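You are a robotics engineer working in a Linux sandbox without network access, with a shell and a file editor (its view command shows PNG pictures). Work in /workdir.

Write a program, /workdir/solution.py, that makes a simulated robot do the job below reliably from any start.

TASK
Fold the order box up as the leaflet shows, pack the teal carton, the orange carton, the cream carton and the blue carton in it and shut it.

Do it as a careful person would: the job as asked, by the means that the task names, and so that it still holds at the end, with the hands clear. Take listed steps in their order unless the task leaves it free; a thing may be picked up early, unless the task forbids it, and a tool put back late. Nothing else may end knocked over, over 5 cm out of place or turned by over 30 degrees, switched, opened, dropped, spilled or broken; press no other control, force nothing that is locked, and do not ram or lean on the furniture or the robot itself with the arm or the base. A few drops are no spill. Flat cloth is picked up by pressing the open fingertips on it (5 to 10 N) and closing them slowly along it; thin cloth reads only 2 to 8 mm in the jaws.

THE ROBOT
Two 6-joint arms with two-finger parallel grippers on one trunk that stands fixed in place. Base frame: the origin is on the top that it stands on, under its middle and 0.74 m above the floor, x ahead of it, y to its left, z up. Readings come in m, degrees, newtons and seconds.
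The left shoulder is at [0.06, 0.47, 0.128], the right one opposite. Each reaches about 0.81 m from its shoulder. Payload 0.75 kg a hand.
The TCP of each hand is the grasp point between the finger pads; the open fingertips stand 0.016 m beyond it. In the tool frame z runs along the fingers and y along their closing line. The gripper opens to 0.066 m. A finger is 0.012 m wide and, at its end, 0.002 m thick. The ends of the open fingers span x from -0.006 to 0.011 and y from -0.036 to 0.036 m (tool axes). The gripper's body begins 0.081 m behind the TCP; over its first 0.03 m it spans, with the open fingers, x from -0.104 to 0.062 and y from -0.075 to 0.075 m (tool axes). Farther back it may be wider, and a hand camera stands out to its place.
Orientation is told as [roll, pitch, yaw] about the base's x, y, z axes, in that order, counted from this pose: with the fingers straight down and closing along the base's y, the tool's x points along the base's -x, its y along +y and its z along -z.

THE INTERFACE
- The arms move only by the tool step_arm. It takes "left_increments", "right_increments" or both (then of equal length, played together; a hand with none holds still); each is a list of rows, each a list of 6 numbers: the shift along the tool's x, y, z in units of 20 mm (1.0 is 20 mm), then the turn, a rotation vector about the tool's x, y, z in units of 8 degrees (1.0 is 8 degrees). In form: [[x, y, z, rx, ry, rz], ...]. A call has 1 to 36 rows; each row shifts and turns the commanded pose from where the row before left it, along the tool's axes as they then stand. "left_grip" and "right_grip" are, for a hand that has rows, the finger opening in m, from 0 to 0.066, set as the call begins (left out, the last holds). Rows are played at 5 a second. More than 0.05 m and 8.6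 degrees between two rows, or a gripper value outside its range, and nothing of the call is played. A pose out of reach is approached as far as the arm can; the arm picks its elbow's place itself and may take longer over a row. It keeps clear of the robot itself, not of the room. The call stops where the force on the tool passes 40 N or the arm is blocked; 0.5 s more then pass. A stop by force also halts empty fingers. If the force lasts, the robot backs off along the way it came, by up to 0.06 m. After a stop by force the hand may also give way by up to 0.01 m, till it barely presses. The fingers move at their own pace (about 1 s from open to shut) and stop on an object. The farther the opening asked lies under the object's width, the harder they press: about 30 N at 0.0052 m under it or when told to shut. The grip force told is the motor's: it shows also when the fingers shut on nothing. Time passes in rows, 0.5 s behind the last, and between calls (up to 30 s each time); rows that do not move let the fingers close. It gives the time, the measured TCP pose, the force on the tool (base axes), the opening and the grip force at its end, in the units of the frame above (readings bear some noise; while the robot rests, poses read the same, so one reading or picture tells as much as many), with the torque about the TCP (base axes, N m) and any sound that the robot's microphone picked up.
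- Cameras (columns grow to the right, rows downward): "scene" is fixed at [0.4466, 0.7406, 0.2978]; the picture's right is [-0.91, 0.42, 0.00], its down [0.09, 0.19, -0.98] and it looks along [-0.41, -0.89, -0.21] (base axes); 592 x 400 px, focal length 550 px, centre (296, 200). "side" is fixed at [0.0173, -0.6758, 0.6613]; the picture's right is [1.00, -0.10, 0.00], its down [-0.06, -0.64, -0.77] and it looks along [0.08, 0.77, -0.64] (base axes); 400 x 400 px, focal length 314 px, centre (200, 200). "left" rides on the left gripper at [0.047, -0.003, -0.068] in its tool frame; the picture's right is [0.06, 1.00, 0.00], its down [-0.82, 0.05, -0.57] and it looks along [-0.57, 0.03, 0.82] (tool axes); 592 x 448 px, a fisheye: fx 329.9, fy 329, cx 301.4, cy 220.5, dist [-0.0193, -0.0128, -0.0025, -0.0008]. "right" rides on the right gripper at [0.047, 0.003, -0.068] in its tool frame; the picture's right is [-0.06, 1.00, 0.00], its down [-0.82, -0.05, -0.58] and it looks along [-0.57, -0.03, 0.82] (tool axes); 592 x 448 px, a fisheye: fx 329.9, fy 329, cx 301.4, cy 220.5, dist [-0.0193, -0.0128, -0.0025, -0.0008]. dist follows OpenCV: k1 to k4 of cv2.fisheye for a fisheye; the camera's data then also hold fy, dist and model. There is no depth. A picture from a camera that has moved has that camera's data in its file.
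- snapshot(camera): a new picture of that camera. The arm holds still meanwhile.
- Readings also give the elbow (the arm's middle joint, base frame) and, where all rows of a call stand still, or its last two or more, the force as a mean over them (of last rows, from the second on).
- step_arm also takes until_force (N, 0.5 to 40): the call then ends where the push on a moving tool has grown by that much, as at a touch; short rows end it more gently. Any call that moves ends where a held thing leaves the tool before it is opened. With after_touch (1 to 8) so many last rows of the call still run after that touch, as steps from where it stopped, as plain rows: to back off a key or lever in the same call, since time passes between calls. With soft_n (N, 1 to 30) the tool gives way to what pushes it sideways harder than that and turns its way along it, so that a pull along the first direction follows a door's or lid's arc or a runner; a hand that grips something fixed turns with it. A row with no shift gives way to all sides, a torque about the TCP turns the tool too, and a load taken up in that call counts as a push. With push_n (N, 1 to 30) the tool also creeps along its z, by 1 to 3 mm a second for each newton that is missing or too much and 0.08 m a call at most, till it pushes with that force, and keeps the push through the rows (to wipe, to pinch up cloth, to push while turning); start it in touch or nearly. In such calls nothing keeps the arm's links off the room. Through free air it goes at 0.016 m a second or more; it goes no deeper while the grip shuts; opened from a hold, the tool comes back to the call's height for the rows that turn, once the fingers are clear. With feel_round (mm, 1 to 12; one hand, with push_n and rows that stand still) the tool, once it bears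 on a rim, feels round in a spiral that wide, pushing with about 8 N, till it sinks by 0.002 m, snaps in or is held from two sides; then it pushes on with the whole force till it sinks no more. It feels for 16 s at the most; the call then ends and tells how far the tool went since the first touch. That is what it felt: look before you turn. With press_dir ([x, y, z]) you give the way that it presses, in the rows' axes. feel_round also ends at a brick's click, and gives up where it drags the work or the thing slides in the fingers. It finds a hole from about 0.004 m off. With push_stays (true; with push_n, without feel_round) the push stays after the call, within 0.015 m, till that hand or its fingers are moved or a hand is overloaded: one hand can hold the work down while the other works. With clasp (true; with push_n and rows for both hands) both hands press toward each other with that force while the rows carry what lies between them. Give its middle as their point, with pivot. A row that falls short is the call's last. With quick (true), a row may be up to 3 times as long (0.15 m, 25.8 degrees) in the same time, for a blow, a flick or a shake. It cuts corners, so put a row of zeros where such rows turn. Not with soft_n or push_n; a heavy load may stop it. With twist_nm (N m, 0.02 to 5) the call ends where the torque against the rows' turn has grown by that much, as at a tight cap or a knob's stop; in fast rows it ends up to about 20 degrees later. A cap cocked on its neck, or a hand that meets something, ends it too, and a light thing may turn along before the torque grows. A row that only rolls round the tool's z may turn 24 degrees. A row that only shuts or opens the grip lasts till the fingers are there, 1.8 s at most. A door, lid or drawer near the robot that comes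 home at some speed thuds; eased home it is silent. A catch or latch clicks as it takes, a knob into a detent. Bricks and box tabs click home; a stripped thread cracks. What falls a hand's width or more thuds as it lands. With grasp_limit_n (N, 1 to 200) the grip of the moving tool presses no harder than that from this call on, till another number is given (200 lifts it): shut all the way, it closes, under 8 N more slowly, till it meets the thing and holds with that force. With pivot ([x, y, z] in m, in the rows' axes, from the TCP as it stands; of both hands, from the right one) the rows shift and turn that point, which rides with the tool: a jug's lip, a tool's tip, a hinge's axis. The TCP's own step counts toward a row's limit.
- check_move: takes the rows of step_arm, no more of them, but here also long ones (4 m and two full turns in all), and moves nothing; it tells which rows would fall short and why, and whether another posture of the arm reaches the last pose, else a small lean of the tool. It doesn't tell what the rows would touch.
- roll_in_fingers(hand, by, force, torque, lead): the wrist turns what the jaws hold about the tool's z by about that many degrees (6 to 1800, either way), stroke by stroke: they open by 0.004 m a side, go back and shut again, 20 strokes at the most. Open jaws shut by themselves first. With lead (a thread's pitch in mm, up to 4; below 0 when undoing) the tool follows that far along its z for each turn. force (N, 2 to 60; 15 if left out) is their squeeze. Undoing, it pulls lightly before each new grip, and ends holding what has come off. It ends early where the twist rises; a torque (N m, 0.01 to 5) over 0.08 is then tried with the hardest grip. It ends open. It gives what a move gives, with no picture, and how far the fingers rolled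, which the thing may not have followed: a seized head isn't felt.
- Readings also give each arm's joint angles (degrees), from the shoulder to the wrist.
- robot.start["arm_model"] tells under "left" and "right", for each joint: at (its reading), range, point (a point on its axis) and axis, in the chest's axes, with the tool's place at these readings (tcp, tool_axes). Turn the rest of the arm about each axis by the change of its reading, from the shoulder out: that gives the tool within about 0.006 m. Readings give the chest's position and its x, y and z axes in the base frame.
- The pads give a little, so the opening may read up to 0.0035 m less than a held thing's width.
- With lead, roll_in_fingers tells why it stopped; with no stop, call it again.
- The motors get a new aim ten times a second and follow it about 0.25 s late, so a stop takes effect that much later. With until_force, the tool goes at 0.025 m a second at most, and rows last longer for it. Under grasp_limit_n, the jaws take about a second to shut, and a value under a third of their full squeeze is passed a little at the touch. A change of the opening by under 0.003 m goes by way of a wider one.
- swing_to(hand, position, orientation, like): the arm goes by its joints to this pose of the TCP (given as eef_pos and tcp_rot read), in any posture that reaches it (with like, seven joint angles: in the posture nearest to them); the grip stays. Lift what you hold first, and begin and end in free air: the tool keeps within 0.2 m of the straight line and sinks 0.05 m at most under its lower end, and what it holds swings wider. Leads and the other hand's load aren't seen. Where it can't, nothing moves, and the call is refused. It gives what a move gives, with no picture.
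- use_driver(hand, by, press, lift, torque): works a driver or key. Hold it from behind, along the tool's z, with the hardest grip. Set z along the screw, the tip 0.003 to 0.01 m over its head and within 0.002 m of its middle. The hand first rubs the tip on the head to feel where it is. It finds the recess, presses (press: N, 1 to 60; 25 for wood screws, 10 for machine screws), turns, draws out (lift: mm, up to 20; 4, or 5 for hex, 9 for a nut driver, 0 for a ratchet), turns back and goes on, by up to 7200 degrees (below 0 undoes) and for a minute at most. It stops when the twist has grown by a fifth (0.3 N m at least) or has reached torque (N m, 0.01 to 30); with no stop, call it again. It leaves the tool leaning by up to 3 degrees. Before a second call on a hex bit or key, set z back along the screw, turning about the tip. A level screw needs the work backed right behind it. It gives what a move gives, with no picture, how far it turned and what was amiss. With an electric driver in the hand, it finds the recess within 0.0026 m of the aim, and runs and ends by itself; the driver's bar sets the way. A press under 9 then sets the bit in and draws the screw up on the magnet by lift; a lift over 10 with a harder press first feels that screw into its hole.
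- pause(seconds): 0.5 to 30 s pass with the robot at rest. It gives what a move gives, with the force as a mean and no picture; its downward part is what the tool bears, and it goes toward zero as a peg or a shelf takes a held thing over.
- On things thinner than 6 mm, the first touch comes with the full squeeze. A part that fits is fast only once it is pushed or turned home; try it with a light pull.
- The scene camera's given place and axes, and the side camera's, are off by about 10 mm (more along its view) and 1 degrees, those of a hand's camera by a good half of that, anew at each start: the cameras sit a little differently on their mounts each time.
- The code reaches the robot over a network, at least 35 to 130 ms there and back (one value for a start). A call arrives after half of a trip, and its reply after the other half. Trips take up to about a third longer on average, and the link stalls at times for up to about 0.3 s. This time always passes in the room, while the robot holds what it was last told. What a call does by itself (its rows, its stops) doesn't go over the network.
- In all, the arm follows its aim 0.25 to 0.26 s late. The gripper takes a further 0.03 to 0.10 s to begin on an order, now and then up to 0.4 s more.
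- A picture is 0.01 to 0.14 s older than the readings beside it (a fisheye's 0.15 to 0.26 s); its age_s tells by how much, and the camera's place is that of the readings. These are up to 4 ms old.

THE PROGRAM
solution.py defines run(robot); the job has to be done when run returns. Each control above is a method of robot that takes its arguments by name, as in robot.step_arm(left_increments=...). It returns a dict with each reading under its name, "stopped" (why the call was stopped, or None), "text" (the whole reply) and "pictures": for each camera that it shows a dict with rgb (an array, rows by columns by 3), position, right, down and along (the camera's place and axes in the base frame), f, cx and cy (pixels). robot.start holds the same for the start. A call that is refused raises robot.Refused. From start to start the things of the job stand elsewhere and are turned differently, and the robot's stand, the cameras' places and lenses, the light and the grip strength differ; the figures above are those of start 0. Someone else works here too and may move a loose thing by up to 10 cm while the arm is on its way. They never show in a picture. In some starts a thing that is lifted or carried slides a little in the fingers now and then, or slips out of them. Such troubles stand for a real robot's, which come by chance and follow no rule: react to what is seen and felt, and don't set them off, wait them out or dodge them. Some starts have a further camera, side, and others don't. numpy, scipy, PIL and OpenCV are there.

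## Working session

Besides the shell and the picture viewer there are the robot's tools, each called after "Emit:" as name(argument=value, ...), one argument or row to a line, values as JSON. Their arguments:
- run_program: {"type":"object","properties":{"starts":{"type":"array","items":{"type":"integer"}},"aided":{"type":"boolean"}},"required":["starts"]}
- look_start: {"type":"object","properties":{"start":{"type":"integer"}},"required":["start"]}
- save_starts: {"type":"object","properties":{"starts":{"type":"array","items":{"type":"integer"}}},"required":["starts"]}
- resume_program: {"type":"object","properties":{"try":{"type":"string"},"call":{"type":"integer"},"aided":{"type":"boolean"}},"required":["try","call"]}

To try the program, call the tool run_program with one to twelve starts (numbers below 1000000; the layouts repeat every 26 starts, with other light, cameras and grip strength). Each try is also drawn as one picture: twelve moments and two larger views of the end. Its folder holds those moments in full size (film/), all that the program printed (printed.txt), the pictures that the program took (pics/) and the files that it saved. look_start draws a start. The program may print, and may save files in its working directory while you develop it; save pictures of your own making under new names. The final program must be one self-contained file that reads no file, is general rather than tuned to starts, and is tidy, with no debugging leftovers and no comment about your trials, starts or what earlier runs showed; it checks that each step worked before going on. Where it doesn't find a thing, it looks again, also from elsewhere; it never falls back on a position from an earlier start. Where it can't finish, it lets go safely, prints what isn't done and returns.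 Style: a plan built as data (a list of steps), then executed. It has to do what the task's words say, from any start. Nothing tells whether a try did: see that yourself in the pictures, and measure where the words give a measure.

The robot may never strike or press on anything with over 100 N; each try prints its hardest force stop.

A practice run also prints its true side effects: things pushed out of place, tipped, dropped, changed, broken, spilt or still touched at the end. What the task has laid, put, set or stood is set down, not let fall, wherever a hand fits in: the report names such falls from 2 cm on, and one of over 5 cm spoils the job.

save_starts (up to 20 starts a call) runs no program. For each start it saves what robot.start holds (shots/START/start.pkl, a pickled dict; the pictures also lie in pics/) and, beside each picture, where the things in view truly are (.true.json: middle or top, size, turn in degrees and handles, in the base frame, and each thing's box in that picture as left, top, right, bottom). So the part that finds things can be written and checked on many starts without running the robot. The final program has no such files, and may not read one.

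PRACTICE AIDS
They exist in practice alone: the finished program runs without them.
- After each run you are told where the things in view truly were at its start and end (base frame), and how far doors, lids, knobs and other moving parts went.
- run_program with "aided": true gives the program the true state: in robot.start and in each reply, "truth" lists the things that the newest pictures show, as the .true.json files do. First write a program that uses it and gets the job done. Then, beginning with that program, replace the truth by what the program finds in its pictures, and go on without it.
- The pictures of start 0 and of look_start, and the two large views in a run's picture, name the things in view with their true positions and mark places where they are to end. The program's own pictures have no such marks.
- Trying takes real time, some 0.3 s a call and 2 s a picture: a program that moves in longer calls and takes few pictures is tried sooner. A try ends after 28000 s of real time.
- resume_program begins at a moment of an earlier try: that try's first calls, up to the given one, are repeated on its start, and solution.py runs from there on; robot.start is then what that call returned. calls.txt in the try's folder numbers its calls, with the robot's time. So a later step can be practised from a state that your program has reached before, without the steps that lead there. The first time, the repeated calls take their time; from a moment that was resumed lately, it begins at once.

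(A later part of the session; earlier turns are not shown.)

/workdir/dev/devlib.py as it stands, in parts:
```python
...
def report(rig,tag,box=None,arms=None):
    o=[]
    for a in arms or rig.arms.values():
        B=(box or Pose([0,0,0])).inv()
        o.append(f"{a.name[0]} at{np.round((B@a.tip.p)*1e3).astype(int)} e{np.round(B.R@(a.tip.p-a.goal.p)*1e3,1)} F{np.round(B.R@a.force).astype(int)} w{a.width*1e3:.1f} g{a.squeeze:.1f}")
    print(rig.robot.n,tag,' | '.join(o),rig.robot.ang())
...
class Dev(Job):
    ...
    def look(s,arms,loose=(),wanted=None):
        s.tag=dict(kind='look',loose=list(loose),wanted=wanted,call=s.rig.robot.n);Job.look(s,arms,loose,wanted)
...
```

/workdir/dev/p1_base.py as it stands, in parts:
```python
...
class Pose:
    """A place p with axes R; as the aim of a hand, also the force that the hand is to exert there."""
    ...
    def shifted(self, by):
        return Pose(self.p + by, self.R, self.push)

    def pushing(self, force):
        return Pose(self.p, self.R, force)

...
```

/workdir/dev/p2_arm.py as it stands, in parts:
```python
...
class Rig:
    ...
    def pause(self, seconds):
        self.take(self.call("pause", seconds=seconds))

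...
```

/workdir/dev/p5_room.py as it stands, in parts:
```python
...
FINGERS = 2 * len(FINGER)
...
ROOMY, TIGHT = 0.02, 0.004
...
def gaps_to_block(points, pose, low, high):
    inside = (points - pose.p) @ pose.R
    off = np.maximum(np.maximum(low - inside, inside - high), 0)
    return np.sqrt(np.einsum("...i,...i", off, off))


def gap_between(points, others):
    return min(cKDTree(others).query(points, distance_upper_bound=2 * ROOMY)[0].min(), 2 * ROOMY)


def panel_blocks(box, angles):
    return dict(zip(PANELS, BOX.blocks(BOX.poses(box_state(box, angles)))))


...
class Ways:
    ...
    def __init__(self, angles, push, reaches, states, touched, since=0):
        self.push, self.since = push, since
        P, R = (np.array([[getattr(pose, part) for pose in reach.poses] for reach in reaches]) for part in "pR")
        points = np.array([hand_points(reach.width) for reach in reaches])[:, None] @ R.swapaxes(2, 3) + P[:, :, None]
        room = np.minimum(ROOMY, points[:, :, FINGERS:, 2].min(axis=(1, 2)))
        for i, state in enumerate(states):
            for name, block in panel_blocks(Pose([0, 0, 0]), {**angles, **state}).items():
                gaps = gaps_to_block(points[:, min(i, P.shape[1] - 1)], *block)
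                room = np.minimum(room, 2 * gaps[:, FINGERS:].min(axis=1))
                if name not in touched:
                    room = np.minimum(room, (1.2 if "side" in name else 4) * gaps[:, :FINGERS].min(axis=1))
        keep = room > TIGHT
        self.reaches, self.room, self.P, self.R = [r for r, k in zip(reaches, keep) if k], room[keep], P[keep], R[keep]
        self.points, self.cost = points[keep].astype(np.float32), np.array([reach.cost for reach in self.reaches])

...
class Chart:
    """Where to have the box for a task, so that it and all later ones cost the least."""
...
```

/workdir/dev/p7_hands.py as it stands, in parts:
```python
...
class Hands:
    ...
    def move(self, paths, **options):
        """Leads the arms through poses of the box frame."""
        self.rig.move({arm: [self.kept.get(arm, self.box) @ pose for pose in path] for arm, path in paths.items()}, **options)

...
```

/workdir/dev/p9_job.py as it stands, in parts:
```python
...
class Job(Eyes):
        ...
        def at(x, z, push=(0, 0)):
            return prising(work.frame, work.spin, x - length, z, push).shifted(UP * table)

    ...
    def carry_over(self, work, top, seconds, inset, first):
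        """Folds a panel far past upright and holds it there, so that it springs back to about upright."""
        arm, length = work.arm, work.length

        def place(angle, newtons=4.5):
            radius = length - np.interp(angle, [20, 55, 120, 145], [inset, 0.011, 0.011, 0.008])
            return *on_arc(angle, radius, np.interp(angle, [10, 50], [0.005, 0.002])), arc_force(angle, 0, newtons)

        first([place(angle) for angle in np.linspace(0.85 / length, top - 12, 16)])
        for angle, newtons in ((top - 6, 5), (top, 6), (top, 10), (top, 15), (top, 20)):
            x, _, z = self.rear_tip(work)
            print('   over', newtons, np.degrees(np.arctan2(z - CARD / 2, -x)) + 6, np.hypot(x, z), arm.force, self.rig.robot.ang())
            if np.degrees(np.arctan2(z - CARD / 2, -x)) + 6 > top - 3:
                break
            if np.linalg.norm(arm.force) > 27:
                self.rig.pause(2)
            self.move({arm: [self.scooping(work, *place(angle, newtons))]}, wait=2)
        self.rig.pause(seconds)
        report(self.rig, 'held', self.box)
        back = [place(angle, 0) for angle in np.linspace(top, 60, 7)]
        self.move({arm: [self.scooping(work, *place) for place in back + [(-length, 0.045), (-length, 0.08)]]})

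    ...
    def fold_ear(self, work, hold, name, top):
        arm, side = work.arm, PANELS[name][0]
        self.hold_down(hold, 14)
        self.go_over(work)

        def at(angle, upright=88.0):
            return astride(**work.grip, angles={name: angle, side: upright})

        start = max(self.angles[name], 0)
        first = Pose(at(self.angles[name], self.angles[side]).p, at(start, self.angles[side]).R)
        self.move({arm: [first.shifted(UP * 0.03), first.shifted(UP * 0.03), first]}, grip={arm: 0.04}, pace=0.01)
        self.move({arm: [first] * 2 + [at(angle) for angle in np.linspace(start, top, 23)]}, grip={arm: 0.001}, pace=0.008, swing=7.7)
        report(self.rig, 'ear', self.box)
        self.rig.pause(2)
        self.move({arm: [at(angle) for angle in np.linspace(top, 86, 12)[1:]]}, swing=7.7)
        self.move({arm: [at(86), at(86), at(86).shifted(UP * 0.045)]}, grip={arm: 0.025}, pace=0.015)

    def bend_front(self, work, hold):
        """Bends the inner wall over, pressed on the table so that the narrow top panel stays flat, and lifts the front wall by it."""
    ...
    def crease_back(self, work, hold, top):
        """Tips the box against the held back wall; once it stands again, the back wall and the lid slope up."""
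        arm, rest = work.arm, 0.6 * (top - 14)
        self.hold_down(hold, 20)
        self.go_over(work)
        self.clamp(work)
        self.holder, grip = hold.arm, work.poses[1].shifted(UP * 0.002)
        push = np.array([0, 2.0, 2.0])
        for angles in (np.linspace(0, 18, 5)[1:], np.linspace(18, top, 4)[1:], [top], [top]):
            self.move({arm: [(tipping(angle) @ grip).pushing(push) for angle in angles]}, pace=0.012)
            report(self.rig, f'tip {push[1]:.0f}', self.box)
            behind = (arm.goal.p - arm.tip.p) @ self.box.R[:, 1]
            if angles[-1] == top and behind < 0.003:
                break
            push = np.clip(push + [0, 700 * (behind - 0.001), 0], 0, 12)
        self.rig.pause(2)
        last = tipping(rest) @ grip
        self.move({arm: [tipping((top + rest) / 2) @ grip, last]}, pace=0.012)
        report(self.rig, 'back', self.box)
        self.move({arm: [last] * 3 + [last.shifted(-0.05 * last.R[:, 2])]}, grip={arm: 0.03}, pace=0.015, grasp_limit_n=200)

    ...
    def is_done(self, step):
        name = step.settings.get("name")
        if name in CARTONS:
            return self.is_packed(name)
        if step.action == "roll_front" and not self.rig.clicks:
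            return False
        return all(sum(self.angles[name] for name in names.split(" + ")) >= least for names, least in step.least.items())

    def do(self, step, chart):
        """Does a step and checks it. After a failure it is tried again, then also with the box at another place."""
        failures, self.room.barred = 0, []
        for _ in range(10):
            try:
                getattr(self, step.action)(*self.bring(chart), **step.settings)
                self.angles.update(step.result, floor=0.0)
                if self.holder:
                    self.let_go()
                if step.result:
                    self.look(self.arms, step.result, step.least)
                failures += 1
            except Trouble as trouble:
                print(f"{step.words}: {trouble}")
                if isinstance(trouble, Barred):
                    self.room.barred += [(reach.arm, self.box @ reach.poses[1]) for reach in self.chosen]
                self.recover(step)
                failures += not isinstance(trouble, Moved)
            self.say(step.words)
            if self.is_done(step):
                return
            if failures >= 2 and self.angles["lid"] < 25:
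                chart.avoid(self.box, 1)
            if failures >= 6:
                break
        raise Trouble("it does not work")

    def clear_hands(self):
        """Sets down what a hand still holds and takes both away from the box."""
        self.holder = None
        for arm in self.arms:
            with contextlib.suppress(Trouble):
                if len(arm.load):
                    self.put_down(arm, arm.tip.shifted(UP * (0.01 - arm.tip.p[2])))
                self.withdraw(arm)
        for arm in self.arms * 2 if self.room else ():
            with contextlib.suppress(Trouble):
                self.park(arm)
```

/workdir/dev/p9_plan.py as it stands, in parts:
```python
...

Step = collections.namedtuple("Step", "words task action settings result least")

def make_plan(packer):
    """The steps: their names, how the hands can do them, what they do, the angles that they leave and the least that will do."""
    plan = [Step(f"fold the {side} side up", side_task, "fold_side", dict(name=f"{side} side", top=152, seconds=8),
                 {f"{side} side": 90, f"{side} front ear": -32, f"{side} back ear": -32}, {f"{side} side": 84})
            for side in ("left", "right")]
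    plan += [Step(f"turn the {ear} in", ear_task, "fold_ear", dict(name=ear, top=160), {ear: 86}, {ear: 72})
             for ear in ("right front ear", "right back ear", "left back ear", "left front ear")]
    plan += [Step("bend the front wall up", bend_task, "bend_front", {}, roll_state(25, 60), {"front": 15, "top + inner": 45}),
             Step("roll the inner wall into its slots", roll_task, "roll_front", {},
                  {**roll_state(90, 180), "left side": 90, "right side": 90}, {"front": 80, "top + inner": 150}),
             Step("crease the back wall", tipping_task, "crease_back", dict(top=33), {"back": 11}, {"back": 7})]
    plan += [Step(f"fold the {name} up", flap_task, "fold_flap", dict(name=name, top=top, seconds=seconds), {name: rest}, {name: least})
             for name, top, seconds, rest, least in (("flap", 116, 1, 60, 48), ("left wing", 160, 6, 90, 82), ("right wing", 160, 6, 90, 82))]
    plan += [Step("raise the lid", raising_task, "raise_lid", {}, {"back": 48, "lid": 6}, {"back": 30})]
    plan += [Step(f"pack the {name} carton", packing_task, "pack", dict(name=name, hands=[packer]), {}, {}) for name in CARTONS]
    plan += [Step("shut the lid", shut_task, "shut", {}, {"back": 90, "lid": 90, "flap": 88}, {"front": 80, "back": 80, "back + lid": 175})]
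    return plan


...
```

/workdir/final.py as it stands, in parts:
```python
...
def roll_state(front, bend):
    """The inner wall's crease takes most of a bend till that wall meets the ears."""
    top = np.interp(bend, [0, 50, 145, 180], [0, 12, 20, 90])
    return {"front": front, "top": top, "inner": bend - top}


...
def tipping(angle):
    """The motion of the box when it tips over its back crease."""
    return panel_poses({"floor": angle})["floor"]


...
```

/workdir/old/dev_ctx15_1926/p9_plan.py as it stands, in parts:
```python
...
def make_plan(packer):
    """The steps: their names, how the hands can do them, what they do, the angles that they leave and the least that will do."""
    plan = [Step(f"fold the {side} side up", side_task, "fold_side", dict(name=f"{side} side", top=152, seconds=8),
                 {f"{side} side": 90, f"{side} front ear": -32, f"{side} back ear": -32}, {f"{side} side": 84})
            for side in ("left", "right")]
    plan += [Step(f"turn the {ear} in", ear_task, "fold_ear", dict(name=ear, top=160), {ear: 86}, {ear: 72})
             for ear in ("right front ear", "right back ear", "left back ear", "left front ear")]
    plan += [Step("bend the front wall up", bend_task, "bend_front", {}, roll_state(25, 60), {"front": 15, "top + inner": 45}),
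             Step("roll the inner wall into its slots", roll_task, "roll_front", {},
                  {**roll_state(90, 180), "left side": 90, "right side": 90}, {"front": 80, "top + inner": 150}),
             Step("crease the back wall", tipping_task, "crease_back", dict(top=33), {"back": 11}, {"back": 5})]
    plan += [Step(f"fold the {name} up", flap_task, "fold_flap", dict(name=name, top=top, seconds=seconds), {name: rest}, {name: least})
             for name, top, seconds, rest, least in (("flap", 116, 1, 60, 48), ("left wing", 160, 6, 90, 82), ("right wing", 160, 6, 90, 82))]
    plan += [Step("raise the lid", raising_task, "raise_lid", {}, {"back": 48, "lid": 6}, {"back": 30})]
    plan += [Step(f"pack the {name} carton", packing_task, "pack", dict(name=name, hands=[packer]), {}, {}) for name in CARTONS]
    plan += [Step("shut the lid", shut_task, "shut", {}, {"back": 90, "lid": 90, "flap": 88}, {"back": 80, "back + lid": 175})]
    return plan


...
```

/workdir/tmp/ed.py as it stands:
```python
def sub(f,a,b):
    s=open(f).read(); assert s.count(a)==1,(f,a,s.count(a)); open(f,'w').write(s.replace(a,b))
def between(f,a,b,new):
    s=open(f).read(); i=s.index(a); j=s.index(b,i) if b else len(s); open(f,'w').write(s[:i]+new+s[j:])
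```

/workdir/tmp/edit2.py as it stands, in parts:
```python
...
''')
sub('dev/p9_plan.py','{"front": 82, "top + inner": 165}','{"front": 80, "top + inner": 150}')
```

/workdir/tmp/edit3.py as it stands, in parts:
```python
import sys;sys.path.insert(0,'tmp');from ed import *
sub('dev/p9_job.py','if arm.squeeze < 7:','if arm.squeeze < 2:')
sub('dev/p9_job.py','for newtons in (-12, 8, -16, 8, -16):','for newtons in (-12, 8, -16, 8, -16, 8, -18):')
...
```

```bash
cd /workdir; python3 - <<'E'
import sys; sys.path.insert(0,'tmp')
from ed import *
# ears: no finger through them
sub('dev/p5_room.py','''def gap_between(points''','''def pierces(points, pose, low, high):
    """Whether runs of points pass through a thin block."""
    inside = (points - pose.p) @ pose.R
    near = np.all((inside > low - UP * 0.02) & (inside < high + UP * 0.02), axis=-1)
    return (near & (inside[..., 2] < 0)).any(axis=-1) & (near & (inside[..., 2] > 0)).any(axis=-1)


def gap_between(points''')
between('dev/p5_room.py','''            for name, block in panel_blocks(Pose([0, 0, 0]), {**angles, **state}).items():
                gaps =''','''        keep = room > TIGHT''','''            hands = points[:, min(i, P.shape[1] - 1)]
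            for name, block in panel_blocks(Pose([0, 0, 0]), {**angles, **state}).items():
                gaps = gaps_to_block(hands, *block)
                room = np.minimum(room, 2 * gaps[:, FINGERS:].min(axis=1))
                if name not in touched:
                    room = np.minimum(room, (1.2 if "side" in name else 4) * gaps[:, :FINGERS].min(axis=1))
                if name not in touched and "ear" in name:
                    room[pierces(hands, *block)] = 0
''')
sub('dev/p9_job.py','''        report(self.rig, 'ear', self.box)
''','''        report(self.rig, 'ear', self.box)
        lag = (arm.goal.p - arm.tip.p) @ self.box.R * [1, 1, 0]
        if np.linalg.norm(lag) > 0.004:
            self.move({arm: [at(top).shifted(0.7 * lag)]})
            report(self.rig, 'ear+', self.box)
''')
between('dev/p9_job.py','''        push = np.array([0, 2.0, 2.0])''','''        self.rig.pause(2)
        last = tipping(rest)''','''        self.move({arm: [(tipping(angle) @ grip).pushing((0, 2, 2)) for angle in np.linspace(0, top, 8)[1:]]}, pace=0.012, wait=1)
        report(self.rig, 'tip 2', self.box)
''')
sub('dev/p9_job.py','''            self.say(step.words)
''','''            self.say(step.words)
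            for earlier in step.keeps:
                self.restore(earlier, chart)
''')
sub('dev/p9_job.py','''    def clear_hands(self):''','''    def restore(self, step, later):
        """Does an earlier step anew if its result has not lasted."""
        self.look(self.arms, step.result, step.least)
        if not self.is_done(step):
            self.do(step, Chart(step.task(self.angles, **step.settings), self.angles, self.arms, self.room, later.total))

    def clear_hands(self):''')
between('dev/p9_plan.py','Step = collections','''    plan += [Step(f"fold the {name} up", flap_task''','''# A step has a name, a task that tells how the hands can do it, an action with its settings, the angles that it leaves, the least
# that will do, and the earlier steps whose results it may upset.
Step = collections.namedtuple("Step", "words task action settings result least keeps", defaults=[()])


def make_plan(packer):
    """The steps, in the leaflet's order."""
    plan = [Step(f"fold the {side} side up", side_task, "fold_side", dict(name=f"{side} side", top=152, seconds=8),
                 {f"{side} side": 90, f"{side} front ear": -32, f"{side} back ear": -32}, {f"{side} side": 84})
            for side in ("left", "right")]
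    plan += [Step(f"turn the {ear} in", ear_task, "fold_ear", dict(name=ear, top=160), {ear: 86}, {ear: 76})
             for ear in ("right front ear", "right back ear", "left back ear", "left front ear")]
    back_ears = plan[-3:-1]
    plan += [Step("bend the front wall up", bend_task, "bend_front", {}, roll_state(25, 60), {"front": 15, "top + inner": 45}),
             Step("roll the inner wall into its slots", roll_task, "roll_front", {},
                  {**roll_state(90, 180), "left side": 90, "right side": 90}, {"front": 80, "top + inner": 150}, back_ears)]
    plan += [Step("crease the back wall", tipping_task, "crease_back", dict(top=33), {"back": 11}, {"back": 7}, [*back_ears, plan[-1]])]
''')
sub('dev/p9_plan.py','{"front": 80, "back": 80, "back + lid": 175}','{"back": 80, "back + lid": 175}')
E
cat tmp/ed.py; sed -n '/def crease_back/,/def raise_lid/p' dev/p9_job.py; sed -n '/for i, state in enumerate(states)/,/self.points, self.cost/p' dev/p5_room.py; sed -n 1,30p dev/p9_plan.py
```

```text
def sub(f,a,b):
    s=open(f).read(); assert s.count(a)==1,(f,a,s.count(a)); open(f,'w').write(s.replace(a,b))
def between(f,a,b,new):
    s=open(f).read(); i=s.index(a); j=s.index(b,i) if b else len(s); open(f,'w').write(s[:i]+new+s[j:])
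    def crease_back(self, work, hold, top):
        """Tips the box against the held back wall; once it stands again, the back wall and the lid slope up."""
        arm, rest = work.arm, 0.6 * (top - 14)
        self.hold_down(hold, 20)
        self.go_over(work)
        self.clamp(work)
        self.holder, grip = hold.arm, work.poses[1].shifted(UP * 0.002)
        self.move({arm: [(tipping(angle) @ grip).pushing((0, 2, 2)) for angle in np.linspace(0, top, 8)[1:]]}, pace=0.012, wait=1)
        report(self.rig, 'tip 2', self.box)
        self.rig.pause(2)
        last = tipping(rest) @ grip
        self.move({arm: [tipping((top + rest) / 2) @ grip, last]}, pace=0.012)
        report(self.rig, 'back', self.box)
        self.move({arm: [last] * 3 + [last.shifted(-0.05 * last.R[:, 2])]}, grip={arm: 0.03}, pace=0.015, grasp_limit_n=200)

    def raise_lid(self, work, hold):
        for i, state in enumerate(states):
            hands = points[:, min(i, P.shape[1] - 1)]
            for name, block in panel_blocks(Pose([0, 0, 0]), {**angles, **state}).items():
                gaps = gaps_to_block(hands, *block)
                room = np.minimum(room, 2 * gaps[:, FINGERS:].min(axis=1))
                if name not in touched:
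                    room = np.minimum(room, (1.2 if "side" in name else 4) * gaps[:, :FINGERS].min(axis=1))
                if name not in touched and "ear" in name:
                    room[pierces(hands, *block)] = 0
        keep = room > TIGHT
        self.reaches, self.room, self.P, self.R = [r for r, k in zip(reaches, keep) if k], room[keep], P[keep], R[keep]
        self.points, self.cost = points[keep].astype(np.float32), np.array([reach.cost for reach in self.reaches])


# ---------------------------------------------------------------- the plan

# A step has a name, a task that tells how the hands can do it, an action with its settings, the angles that it leaves, the least
# that will do, and the earlier steps whose results it may upset.
Step = collections.namedtuple("Step", "words task action settings result least keeps", defaults=[()])


def make_plan(packer):
    """The steps, in the leaflet's order."""
    plan = [Step(f"fold the {side} side up", side_task, "fold_side", dict(name=f"{side} side", top=152, seconds=8),
                 {f"{side} side": 90, f"{side} front ear": -32, f"{side} back ear": -32}, {f"{side} side": 84})
            for side in ("left", "right")]
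    plan += [Step(f"turn the {ear} in", ear_task, "fold_ear", dict(name=ear, top=160), {ear: 86}, {ear: 76})
             for ear in ("right front ear", "right back ear", "left back ear", "left front ear")]
    back_ears = plan[-3:-1]
    plan += [Step("bend the front wall up", bend_task, "bend_front", {}, roll_state(25, 60), {"front": 15, "top + inner": 45}),
             Step("roll the inner wall into its slots", roll_task, "roll_front", {},
                  {**roll_state(90, 180), "left side": 90, "right side": 90}, {"front": 80, "top + inner": 150}, back_ears)]
    plan += [Step("crease the back wall", tipping_task, "crease_back", dict(top=33), {"back": 11}, {"back": 7}, [*back_ears, plan[-1]])]
    plan += [Step(f"fold the {name} up", flap_task, "fold_flap", dict(name=name, top=top, seconds=seconds), {name: rest}, {name: least})
             for name, top, seconds, rest, least in (("flap", 116, 1, 60, 48), ("left wing", 160, 6, 90, 82), ("right wing", 160, 6, 90, 82))]
    plan += [Step("raise the lid", raising_task, "raise_lid", {}, {"back": 48, "lid": 6}, {"back": 30})]
    plan += [Step(f"pack the {name} carton", packing_task, "pack", dict(name=name, hands=[packer]), {}, {}) for name in CARTONS]
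    plan += [Step("shut the lid", shut_task, "shut", {}, {"back": 90, "lid": 90, "flap": 88}, {"back": 80, "back + lid": 175})]
    return plan


def make_charts(plan, angles, arms, room):
```

```bash
cd /workdir; ls dev
```

```text
__pycache__
build.py
cam0.py
coll.py
cover.py
cut.sh
dev_solution.py
devlib.py
fake.py
fallback_063.py
flap.sh
hand.py
head.txt
kin.py
layouts.py
lib0.py
mont.py
p1_base.py
p2_arm.py
p3_box.py
p4_vision.py
p4b_edges.py
p5_room.py
p6_ways.py
p7_hands.py
p8_eyes.py
p9_job.py
p9_plan.py
plot.py
pq.sh
pr.sh
probe_fit.py
probe_fit2.py
roll.sh
search.py
shut.sh
smap.py
st.py
station.py
sum.py
survey0.py
tops.py
vlib.py
x_fold.py
```

```bash
cd /workdir; cat dev/build.py; cat dev/fake.py | head -80; wc -l dev/p*.py
```

```text
import glob,re,ast,sys
text=''.join(open(f).read().rstrip('\n')+'\n' for f in sorted(glob.glob('/workdir/dev/p[0-9]*_*.py')))
out=[]
for l in text.split('\n'):
    s=l.strip()
    if s.startswith(('report(',"print('   ","print(f'   ",'self.say(','o += ','o = f','print(o)','DEBUG','if DEBUG')) or s.endswith('#dev'): continue
    out.append(re.sub(r'; o \+= .*','',l))
text='\n'.join(out)
text=re.sub(r'\n+# -----','\n\n\n# -----',text)
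text=re.sub(r'except Trouble as trouble:\n((?:(?!.*trouble).*\n){3})',r'except Trouble:\n\1',text)
head=open('/workdir/dev/head.txt').read()
text=head+text
ast.parse(text)
open(sys.argv[1] if len(sys.argv)>1 else '/workdir/final.py','w').write(text);print(len(text.split('\n')),'lines')
import sys; sys.path.insert(0,'/workdir/dev')
import devlib; from devlib import *
devlib.report=lambda *a,**k:None
class FakeRobot:
    class Refused(Exception): pass
    def __init__(s,n): s.start=pickle.load(open(f'/workdir/shots/{n}/start.pkl','rb'));s.n=0;s.t=0;s.truth={}
    def ang(s): return ''
class FakeRig(Rig):
    def take(s,r): pass
    def pause(s,seconds): s.robot.t+=seconds+.5
    def sync(s,a): pass
    def settle(s,a,q): a.q=q.copy()
    def play(s,plans,grip,options):
        n=len(next(iter(plans.values())));s.robot.t+=n*.2+.6;s.robot.n+=1;j=s.job
        for a in grip: a.width=.039 if options.get('grasp_limit_n')==18 else .009 if j.step.startswith('roll') and j.holder and .012<a.width<.014 else max(grip[a],0)
        worst={}
        if options.get('grasp_limit_n')==6: s.clicks+=1
        for i in range(n):
            for a,p in plans.items():
                aim=a.chain(p[i][3])[0];d,t=a.command.gap(aim)
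                if d>.05 or t>8.6: print('  ?? row too long',d,t)
                if np.abs(p[i][1]-a.q_goal).max()>.35: print('  ?? joint jump',np.degrees(p[i][1]-a.q_goal))
                a.goal,a.q_goal,a.way,a.q_command=p[i];a.q=a.q_goal;a.command=aim;a.squeeze=2 if j.step.startswith('roll') and a.width>.02 else 8
            if i%2 and i<n-1: continue
            P=[j.points_of(a) for a in j.arms]
            g={'hands':gap_between(*P),'room':min(j.room.gaps(p).min() for p in P)}
            g={'hands':g['hands'],**{f'{a.name}{j.room.gaps(p).argmin()}@{np.round(p[j.room.gaps(p).argmin()],2)}':j.room.gaps(p).min() for a,p in zip(j.arms,P)}}
            for k,v in g.items(): worst[k]=min(worst.get(k,1),v)
        bad={k:round(v*1e3) for k,v in worst.items() if v<.007}
        if bad: print('  ?? gaps',s.robot.n,bad)
    def swing(s,a,tip,q):
        q=a.joints_for(tip,q,a.way);s.robot.t+=1.2+np.abs(q-a.q).max()*.6;s.robot.n+=1
        a.goal,a.q_goal,a.q=tip,q,q;a.command=a.chain(q)[0]
class Dry(Dev):
    def __init__(s,n,layout=None):
        s.n=n;r=FakeRobot(n);s.rig=FakeRig(r);s.rig.job=s;s.arms=list(s.rig.arms.values());s.angles=dict.fromkeys(PANELS,0.);s.holder=None;s.cartons={};s.kept={}
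        from layouts import truth
        b=truth(n)['order box'];s.box=on_table(*b['centre'][:2],b['yaw']);way=np.sign(s.box.R[0,1]);s.room=room_for('A' if b['yaw']>0 else 'B',truth(n).get('picking tray'),way*(((s.box@box_points({}))[:,0]*way).max()+.02))
        s.packer='left' if b['yaw']>0 else 'right'
        for a in s.arms: t=parking_place(a);s.rig.swing(a,t,a.joints_along(t)[0])
    def look(s,arms,loose=(),wanted=None): s.rig.pause(.5)
    def glance(s,arm,loose=()): s.rig.pause(.5)
    def is_packed(s,name): return True
    def save(s): pass
    def find_carton(s,name,arm=None):
        from layouts import truth
        t=truth(s.n)[name+' carton'];return s.cartons.setdefault(name,Pose([*t['centre'][:2],.004],rot_z(t['yaw'])))
    def prise_up(s,name,work,hold,**k):
        s.hold_down(hold,20);s.go_over(work);devlib.print=lambda *a:None;s.prise(work,**k);del devlib.print;s.angles[name]=10
    def say(s,tag): print('##',s.rig.robot.n,tag,f't={s.rig.robot.t:.0f} cpu={time.process_time():.0f}')

if __name__=='__main__':
    j=Dry(int(sys.argv[1]));plan=make_plan("left" if j.box.yaw>0 else "right");charts=cached_charts(j,'dry'+sys.argv[1],plan);print(sys.argv[1],'charts',time.process_time())
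    itinerary(j,plan,charts)
    if len(sys.argv)>2: j.go(plan,charts);j.clear_hands()
    import resource;print('rss',resource.getrusage(0).ru_maxrss>>10)
   122 dev/p1_base.py
   276 dev/p2_arm.py
   111 dev/p3_box.py
   226 dev/p4_vision.py
   194 dev/p4b_edges.py
   269 dev/p5_room.py
   303 dev/p6_ways.py
   120 dev/p7_hands.py
   186 dev/p8_eyes.py
   511 dev/p9_job.py
    53 dev/p9_plan.py
    10 dev/plot.py
    17 dev/probe_fit.py
    21 dev/probe_fit2.py
  2419 total
```

```bash
cd /workdir; (OMP_NUM_THREADS=1 timeout 500 python3 dev/fake.py 0 go > tmp/dry0.txt 2>&1 &); OMP_NUM_THREADS=1 timeout 500 python3 dev/fake.py 2 go > tmp/dry2.txt 2>&1; sleep 15; tail -30 tmp/dry0.txt; tail -30 tmp/dry2.txt
```

```text
   use room 20 r c2 [96  5 28] z[-0.  0. -1.] x[-0. -1. -0.] q5 51
   use room 13 r c0 [  0 212  31] z[ 0.  -0.6 -0.8] x[-1.  0. -0.] q5 59 || l c3 [  0 -21   3] z[ 0.   0.3 -0.9] x[ 1. -0. -0.] q5 35
## 229 raise the lid t=575 cpu=79
   use room 20 l c3 [-37 -24  12] z[ 0.   0.2 -1. ] x[-0.  -1.  -0.2] q5 46
   use room 20 l c0 [ -61 -150   43] z[ 0.  0. -1.] x[-0.4 -0.9  0. ] q5 57
  ?? gaps 232 {'left0@[0.21 0.16 0.02]': 0}
  ?? gaps 233 {'left0@[0.2  0.15 0.02]': 0}
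  ?? gaps 234 {'left0@[0.2  0.15 0.02]': 0}
## 238 pack the teal carton t=591 cpu=80
   use room 20 l c3 [-37 -24  12] z[ 0.   0.2 -1. ] x[-0.  -1.  -0.2] q5 46
   use room 20 l c0 [ -97 -221   43] z[ 0.  0. -1.] x[-0.5 -0.9  0. ] q5 55
  ?? gaps 241 {'left0@[0.2  0.23 0.02]': 0}
  ?? gaps 242 {'left0@[0.19 0.23 0.02]': 0}
  ?? gaps 243 {'left0@[0.19 0.23 0.02]': 0}
## 247 pack the orange carton t=607 cpu=80
   use room 20 l c3 [-37 -24  12] z[ 0.   0.2 -1. ] x[-0.  -1.  -0.2] q5 46
   use room 20 l c3 [  22 -192   43] z[ 0.1  0.2 -1. ] x[-0.5 -0.8 -0.2] q5 42
  ?? gaps 251 {'left0@[0.11 0.15 0.02]': 0}
  ?? gaps 252 {'left0@[0.11 0.15 0.02]': 0}
  ?? gaps 253 {'left0@[0.11 0.15 0.02]': 0}
## 257 pack the cream carton t=625 cpu=80
   use room 20 l c3 [-37 -24  12] z[ 0.   0.2 -1. ] x[-0.  -1.  -0.2] q5 46
   use room 20 l c3 [ -14 -263   43] z[ 0.1  0.2 -1. ] x[-0.4 -0.9 -0.2] q5 42
  ?? gaps 260 {'left0@[0.11 0.23 0.02]': 0}
  ?? gaps 261 {'left0@[0.1  0.23 0.02]': 0}
  ?? gaps 262 {'left0@[0.1  0.23 0.02]': 0}
## 266 pack the blue carton t=641 cpu=80
   use room 20 r c0 [  0 230  71] z[ 0.  -0.8 -0.6] x[-0.   0.6 -0.8] q5 48 || l c3 [  0 -79  35] z[-0.3  0.5 -0.8] x[-0.   0.8  0.6] q5 42
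## 284 shut the lid t=679 cpu=81
rss 281
## 202 fold the right wing up t=500 cpu=129
   use room 12 l c0 [  0 212  31] z[ 0.  -0.6 -0.8] x[-1.  0. -0.] q5 32 || r c3 [  0 -21   3] z[ 0.   0.3 -0.9] x[-1.  0. -0.] q5 66
## 209 raise the lid t=527 cpu=129
   use room 20 r c0 [-37 -24  12] z[ 0.  0. -1.] x[-0.  1.  0.] q5 59
   use room 20 r c0 [-239  136   43] z[ 0.  0. -1.] x[-0.8 -0.6  0. ] q5 55
  ?? gaps 214 {'right0@[ 0.05 -0.19  0.02]': 0}
  ?? gaps 215 {'right0@[ 0.06 -0.19  0.02]': 0}
  ?? gaps 216 {'right0@[ 0.06 -0.19  0.02]': 0}
## 221 pack the teal carton t=547 cpu=130
   use room 20 r c0 [-37 -24  12] z[ 0.  0. -1.] x[-0.  1.  0.] q5 59
   use room 20 r c0 [-305   90   43] z[ 0.  0. -1.] x[-0.8 -0.5  0. ] q5 55
  ?? gaps 224 {'right0@[ 0.05 -0.26  0.02]': 0}
  ?? gaps 225 {'right0@[ 0.06 -0.27  0.02]': 0}
  ?? gaps 226 {'right0@[ 0.06 -0.27  0.02]': 0}
## 232 pack the orange carton t=566 cpu=131
   use room 20 r c0 [-37 -24  12] z[ 0.  0. -1.] x[-0.  1.  0.] q5 59
   use room 20 r c3 [-186   60   43] z[ 0.2  0.1 -1. ] x[-0.8 -0.5 -0.2] q5 42
  ?? gaps 236 {'right0@[ 0.15 -0.19  0.02]': 0}
  ?? gaps 237 {'right0@[ 0.16 -0.19  0.02]': 0}
  ?? gaps 238 {'right0@[ 0.16 -0.19  0.02]': 0}
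## 243 pack the cream carton t=586 cpu=131
   use room 20 r c0 [-37 -24  12] z[ 0.  0. -1.] x[-0.  1.  0.] q5 59
   use room 20 r c0 [-252   13   43] z[ 0.  0. -1.] x[-0.8 -0.6  0. ] q5 55
  ?? gaps 246 {'right0@[ 0.14 -0.27  0.02]': 0}
  ?? gaps 247 {'right0@[ 0.15 -0.28  0.02]': 0}
  ?? gaps 248 {'right0@[ 0.15 -0.28  0.02]': 0}
## 252 pack the blue carton t=603 cpu=132
   use room 18 l c0 [  0 230  71] z[ 0.  -0.8 -0.6] x[-0.   0.6 -0.8] q5 37 || r c5 [  0 -78  35] z[ 0.5  0.6 -0.6] x[-0.8  0.4 -0.4] q5 31
## 270 shut the lid t=640 cpu=132
rss 281
```

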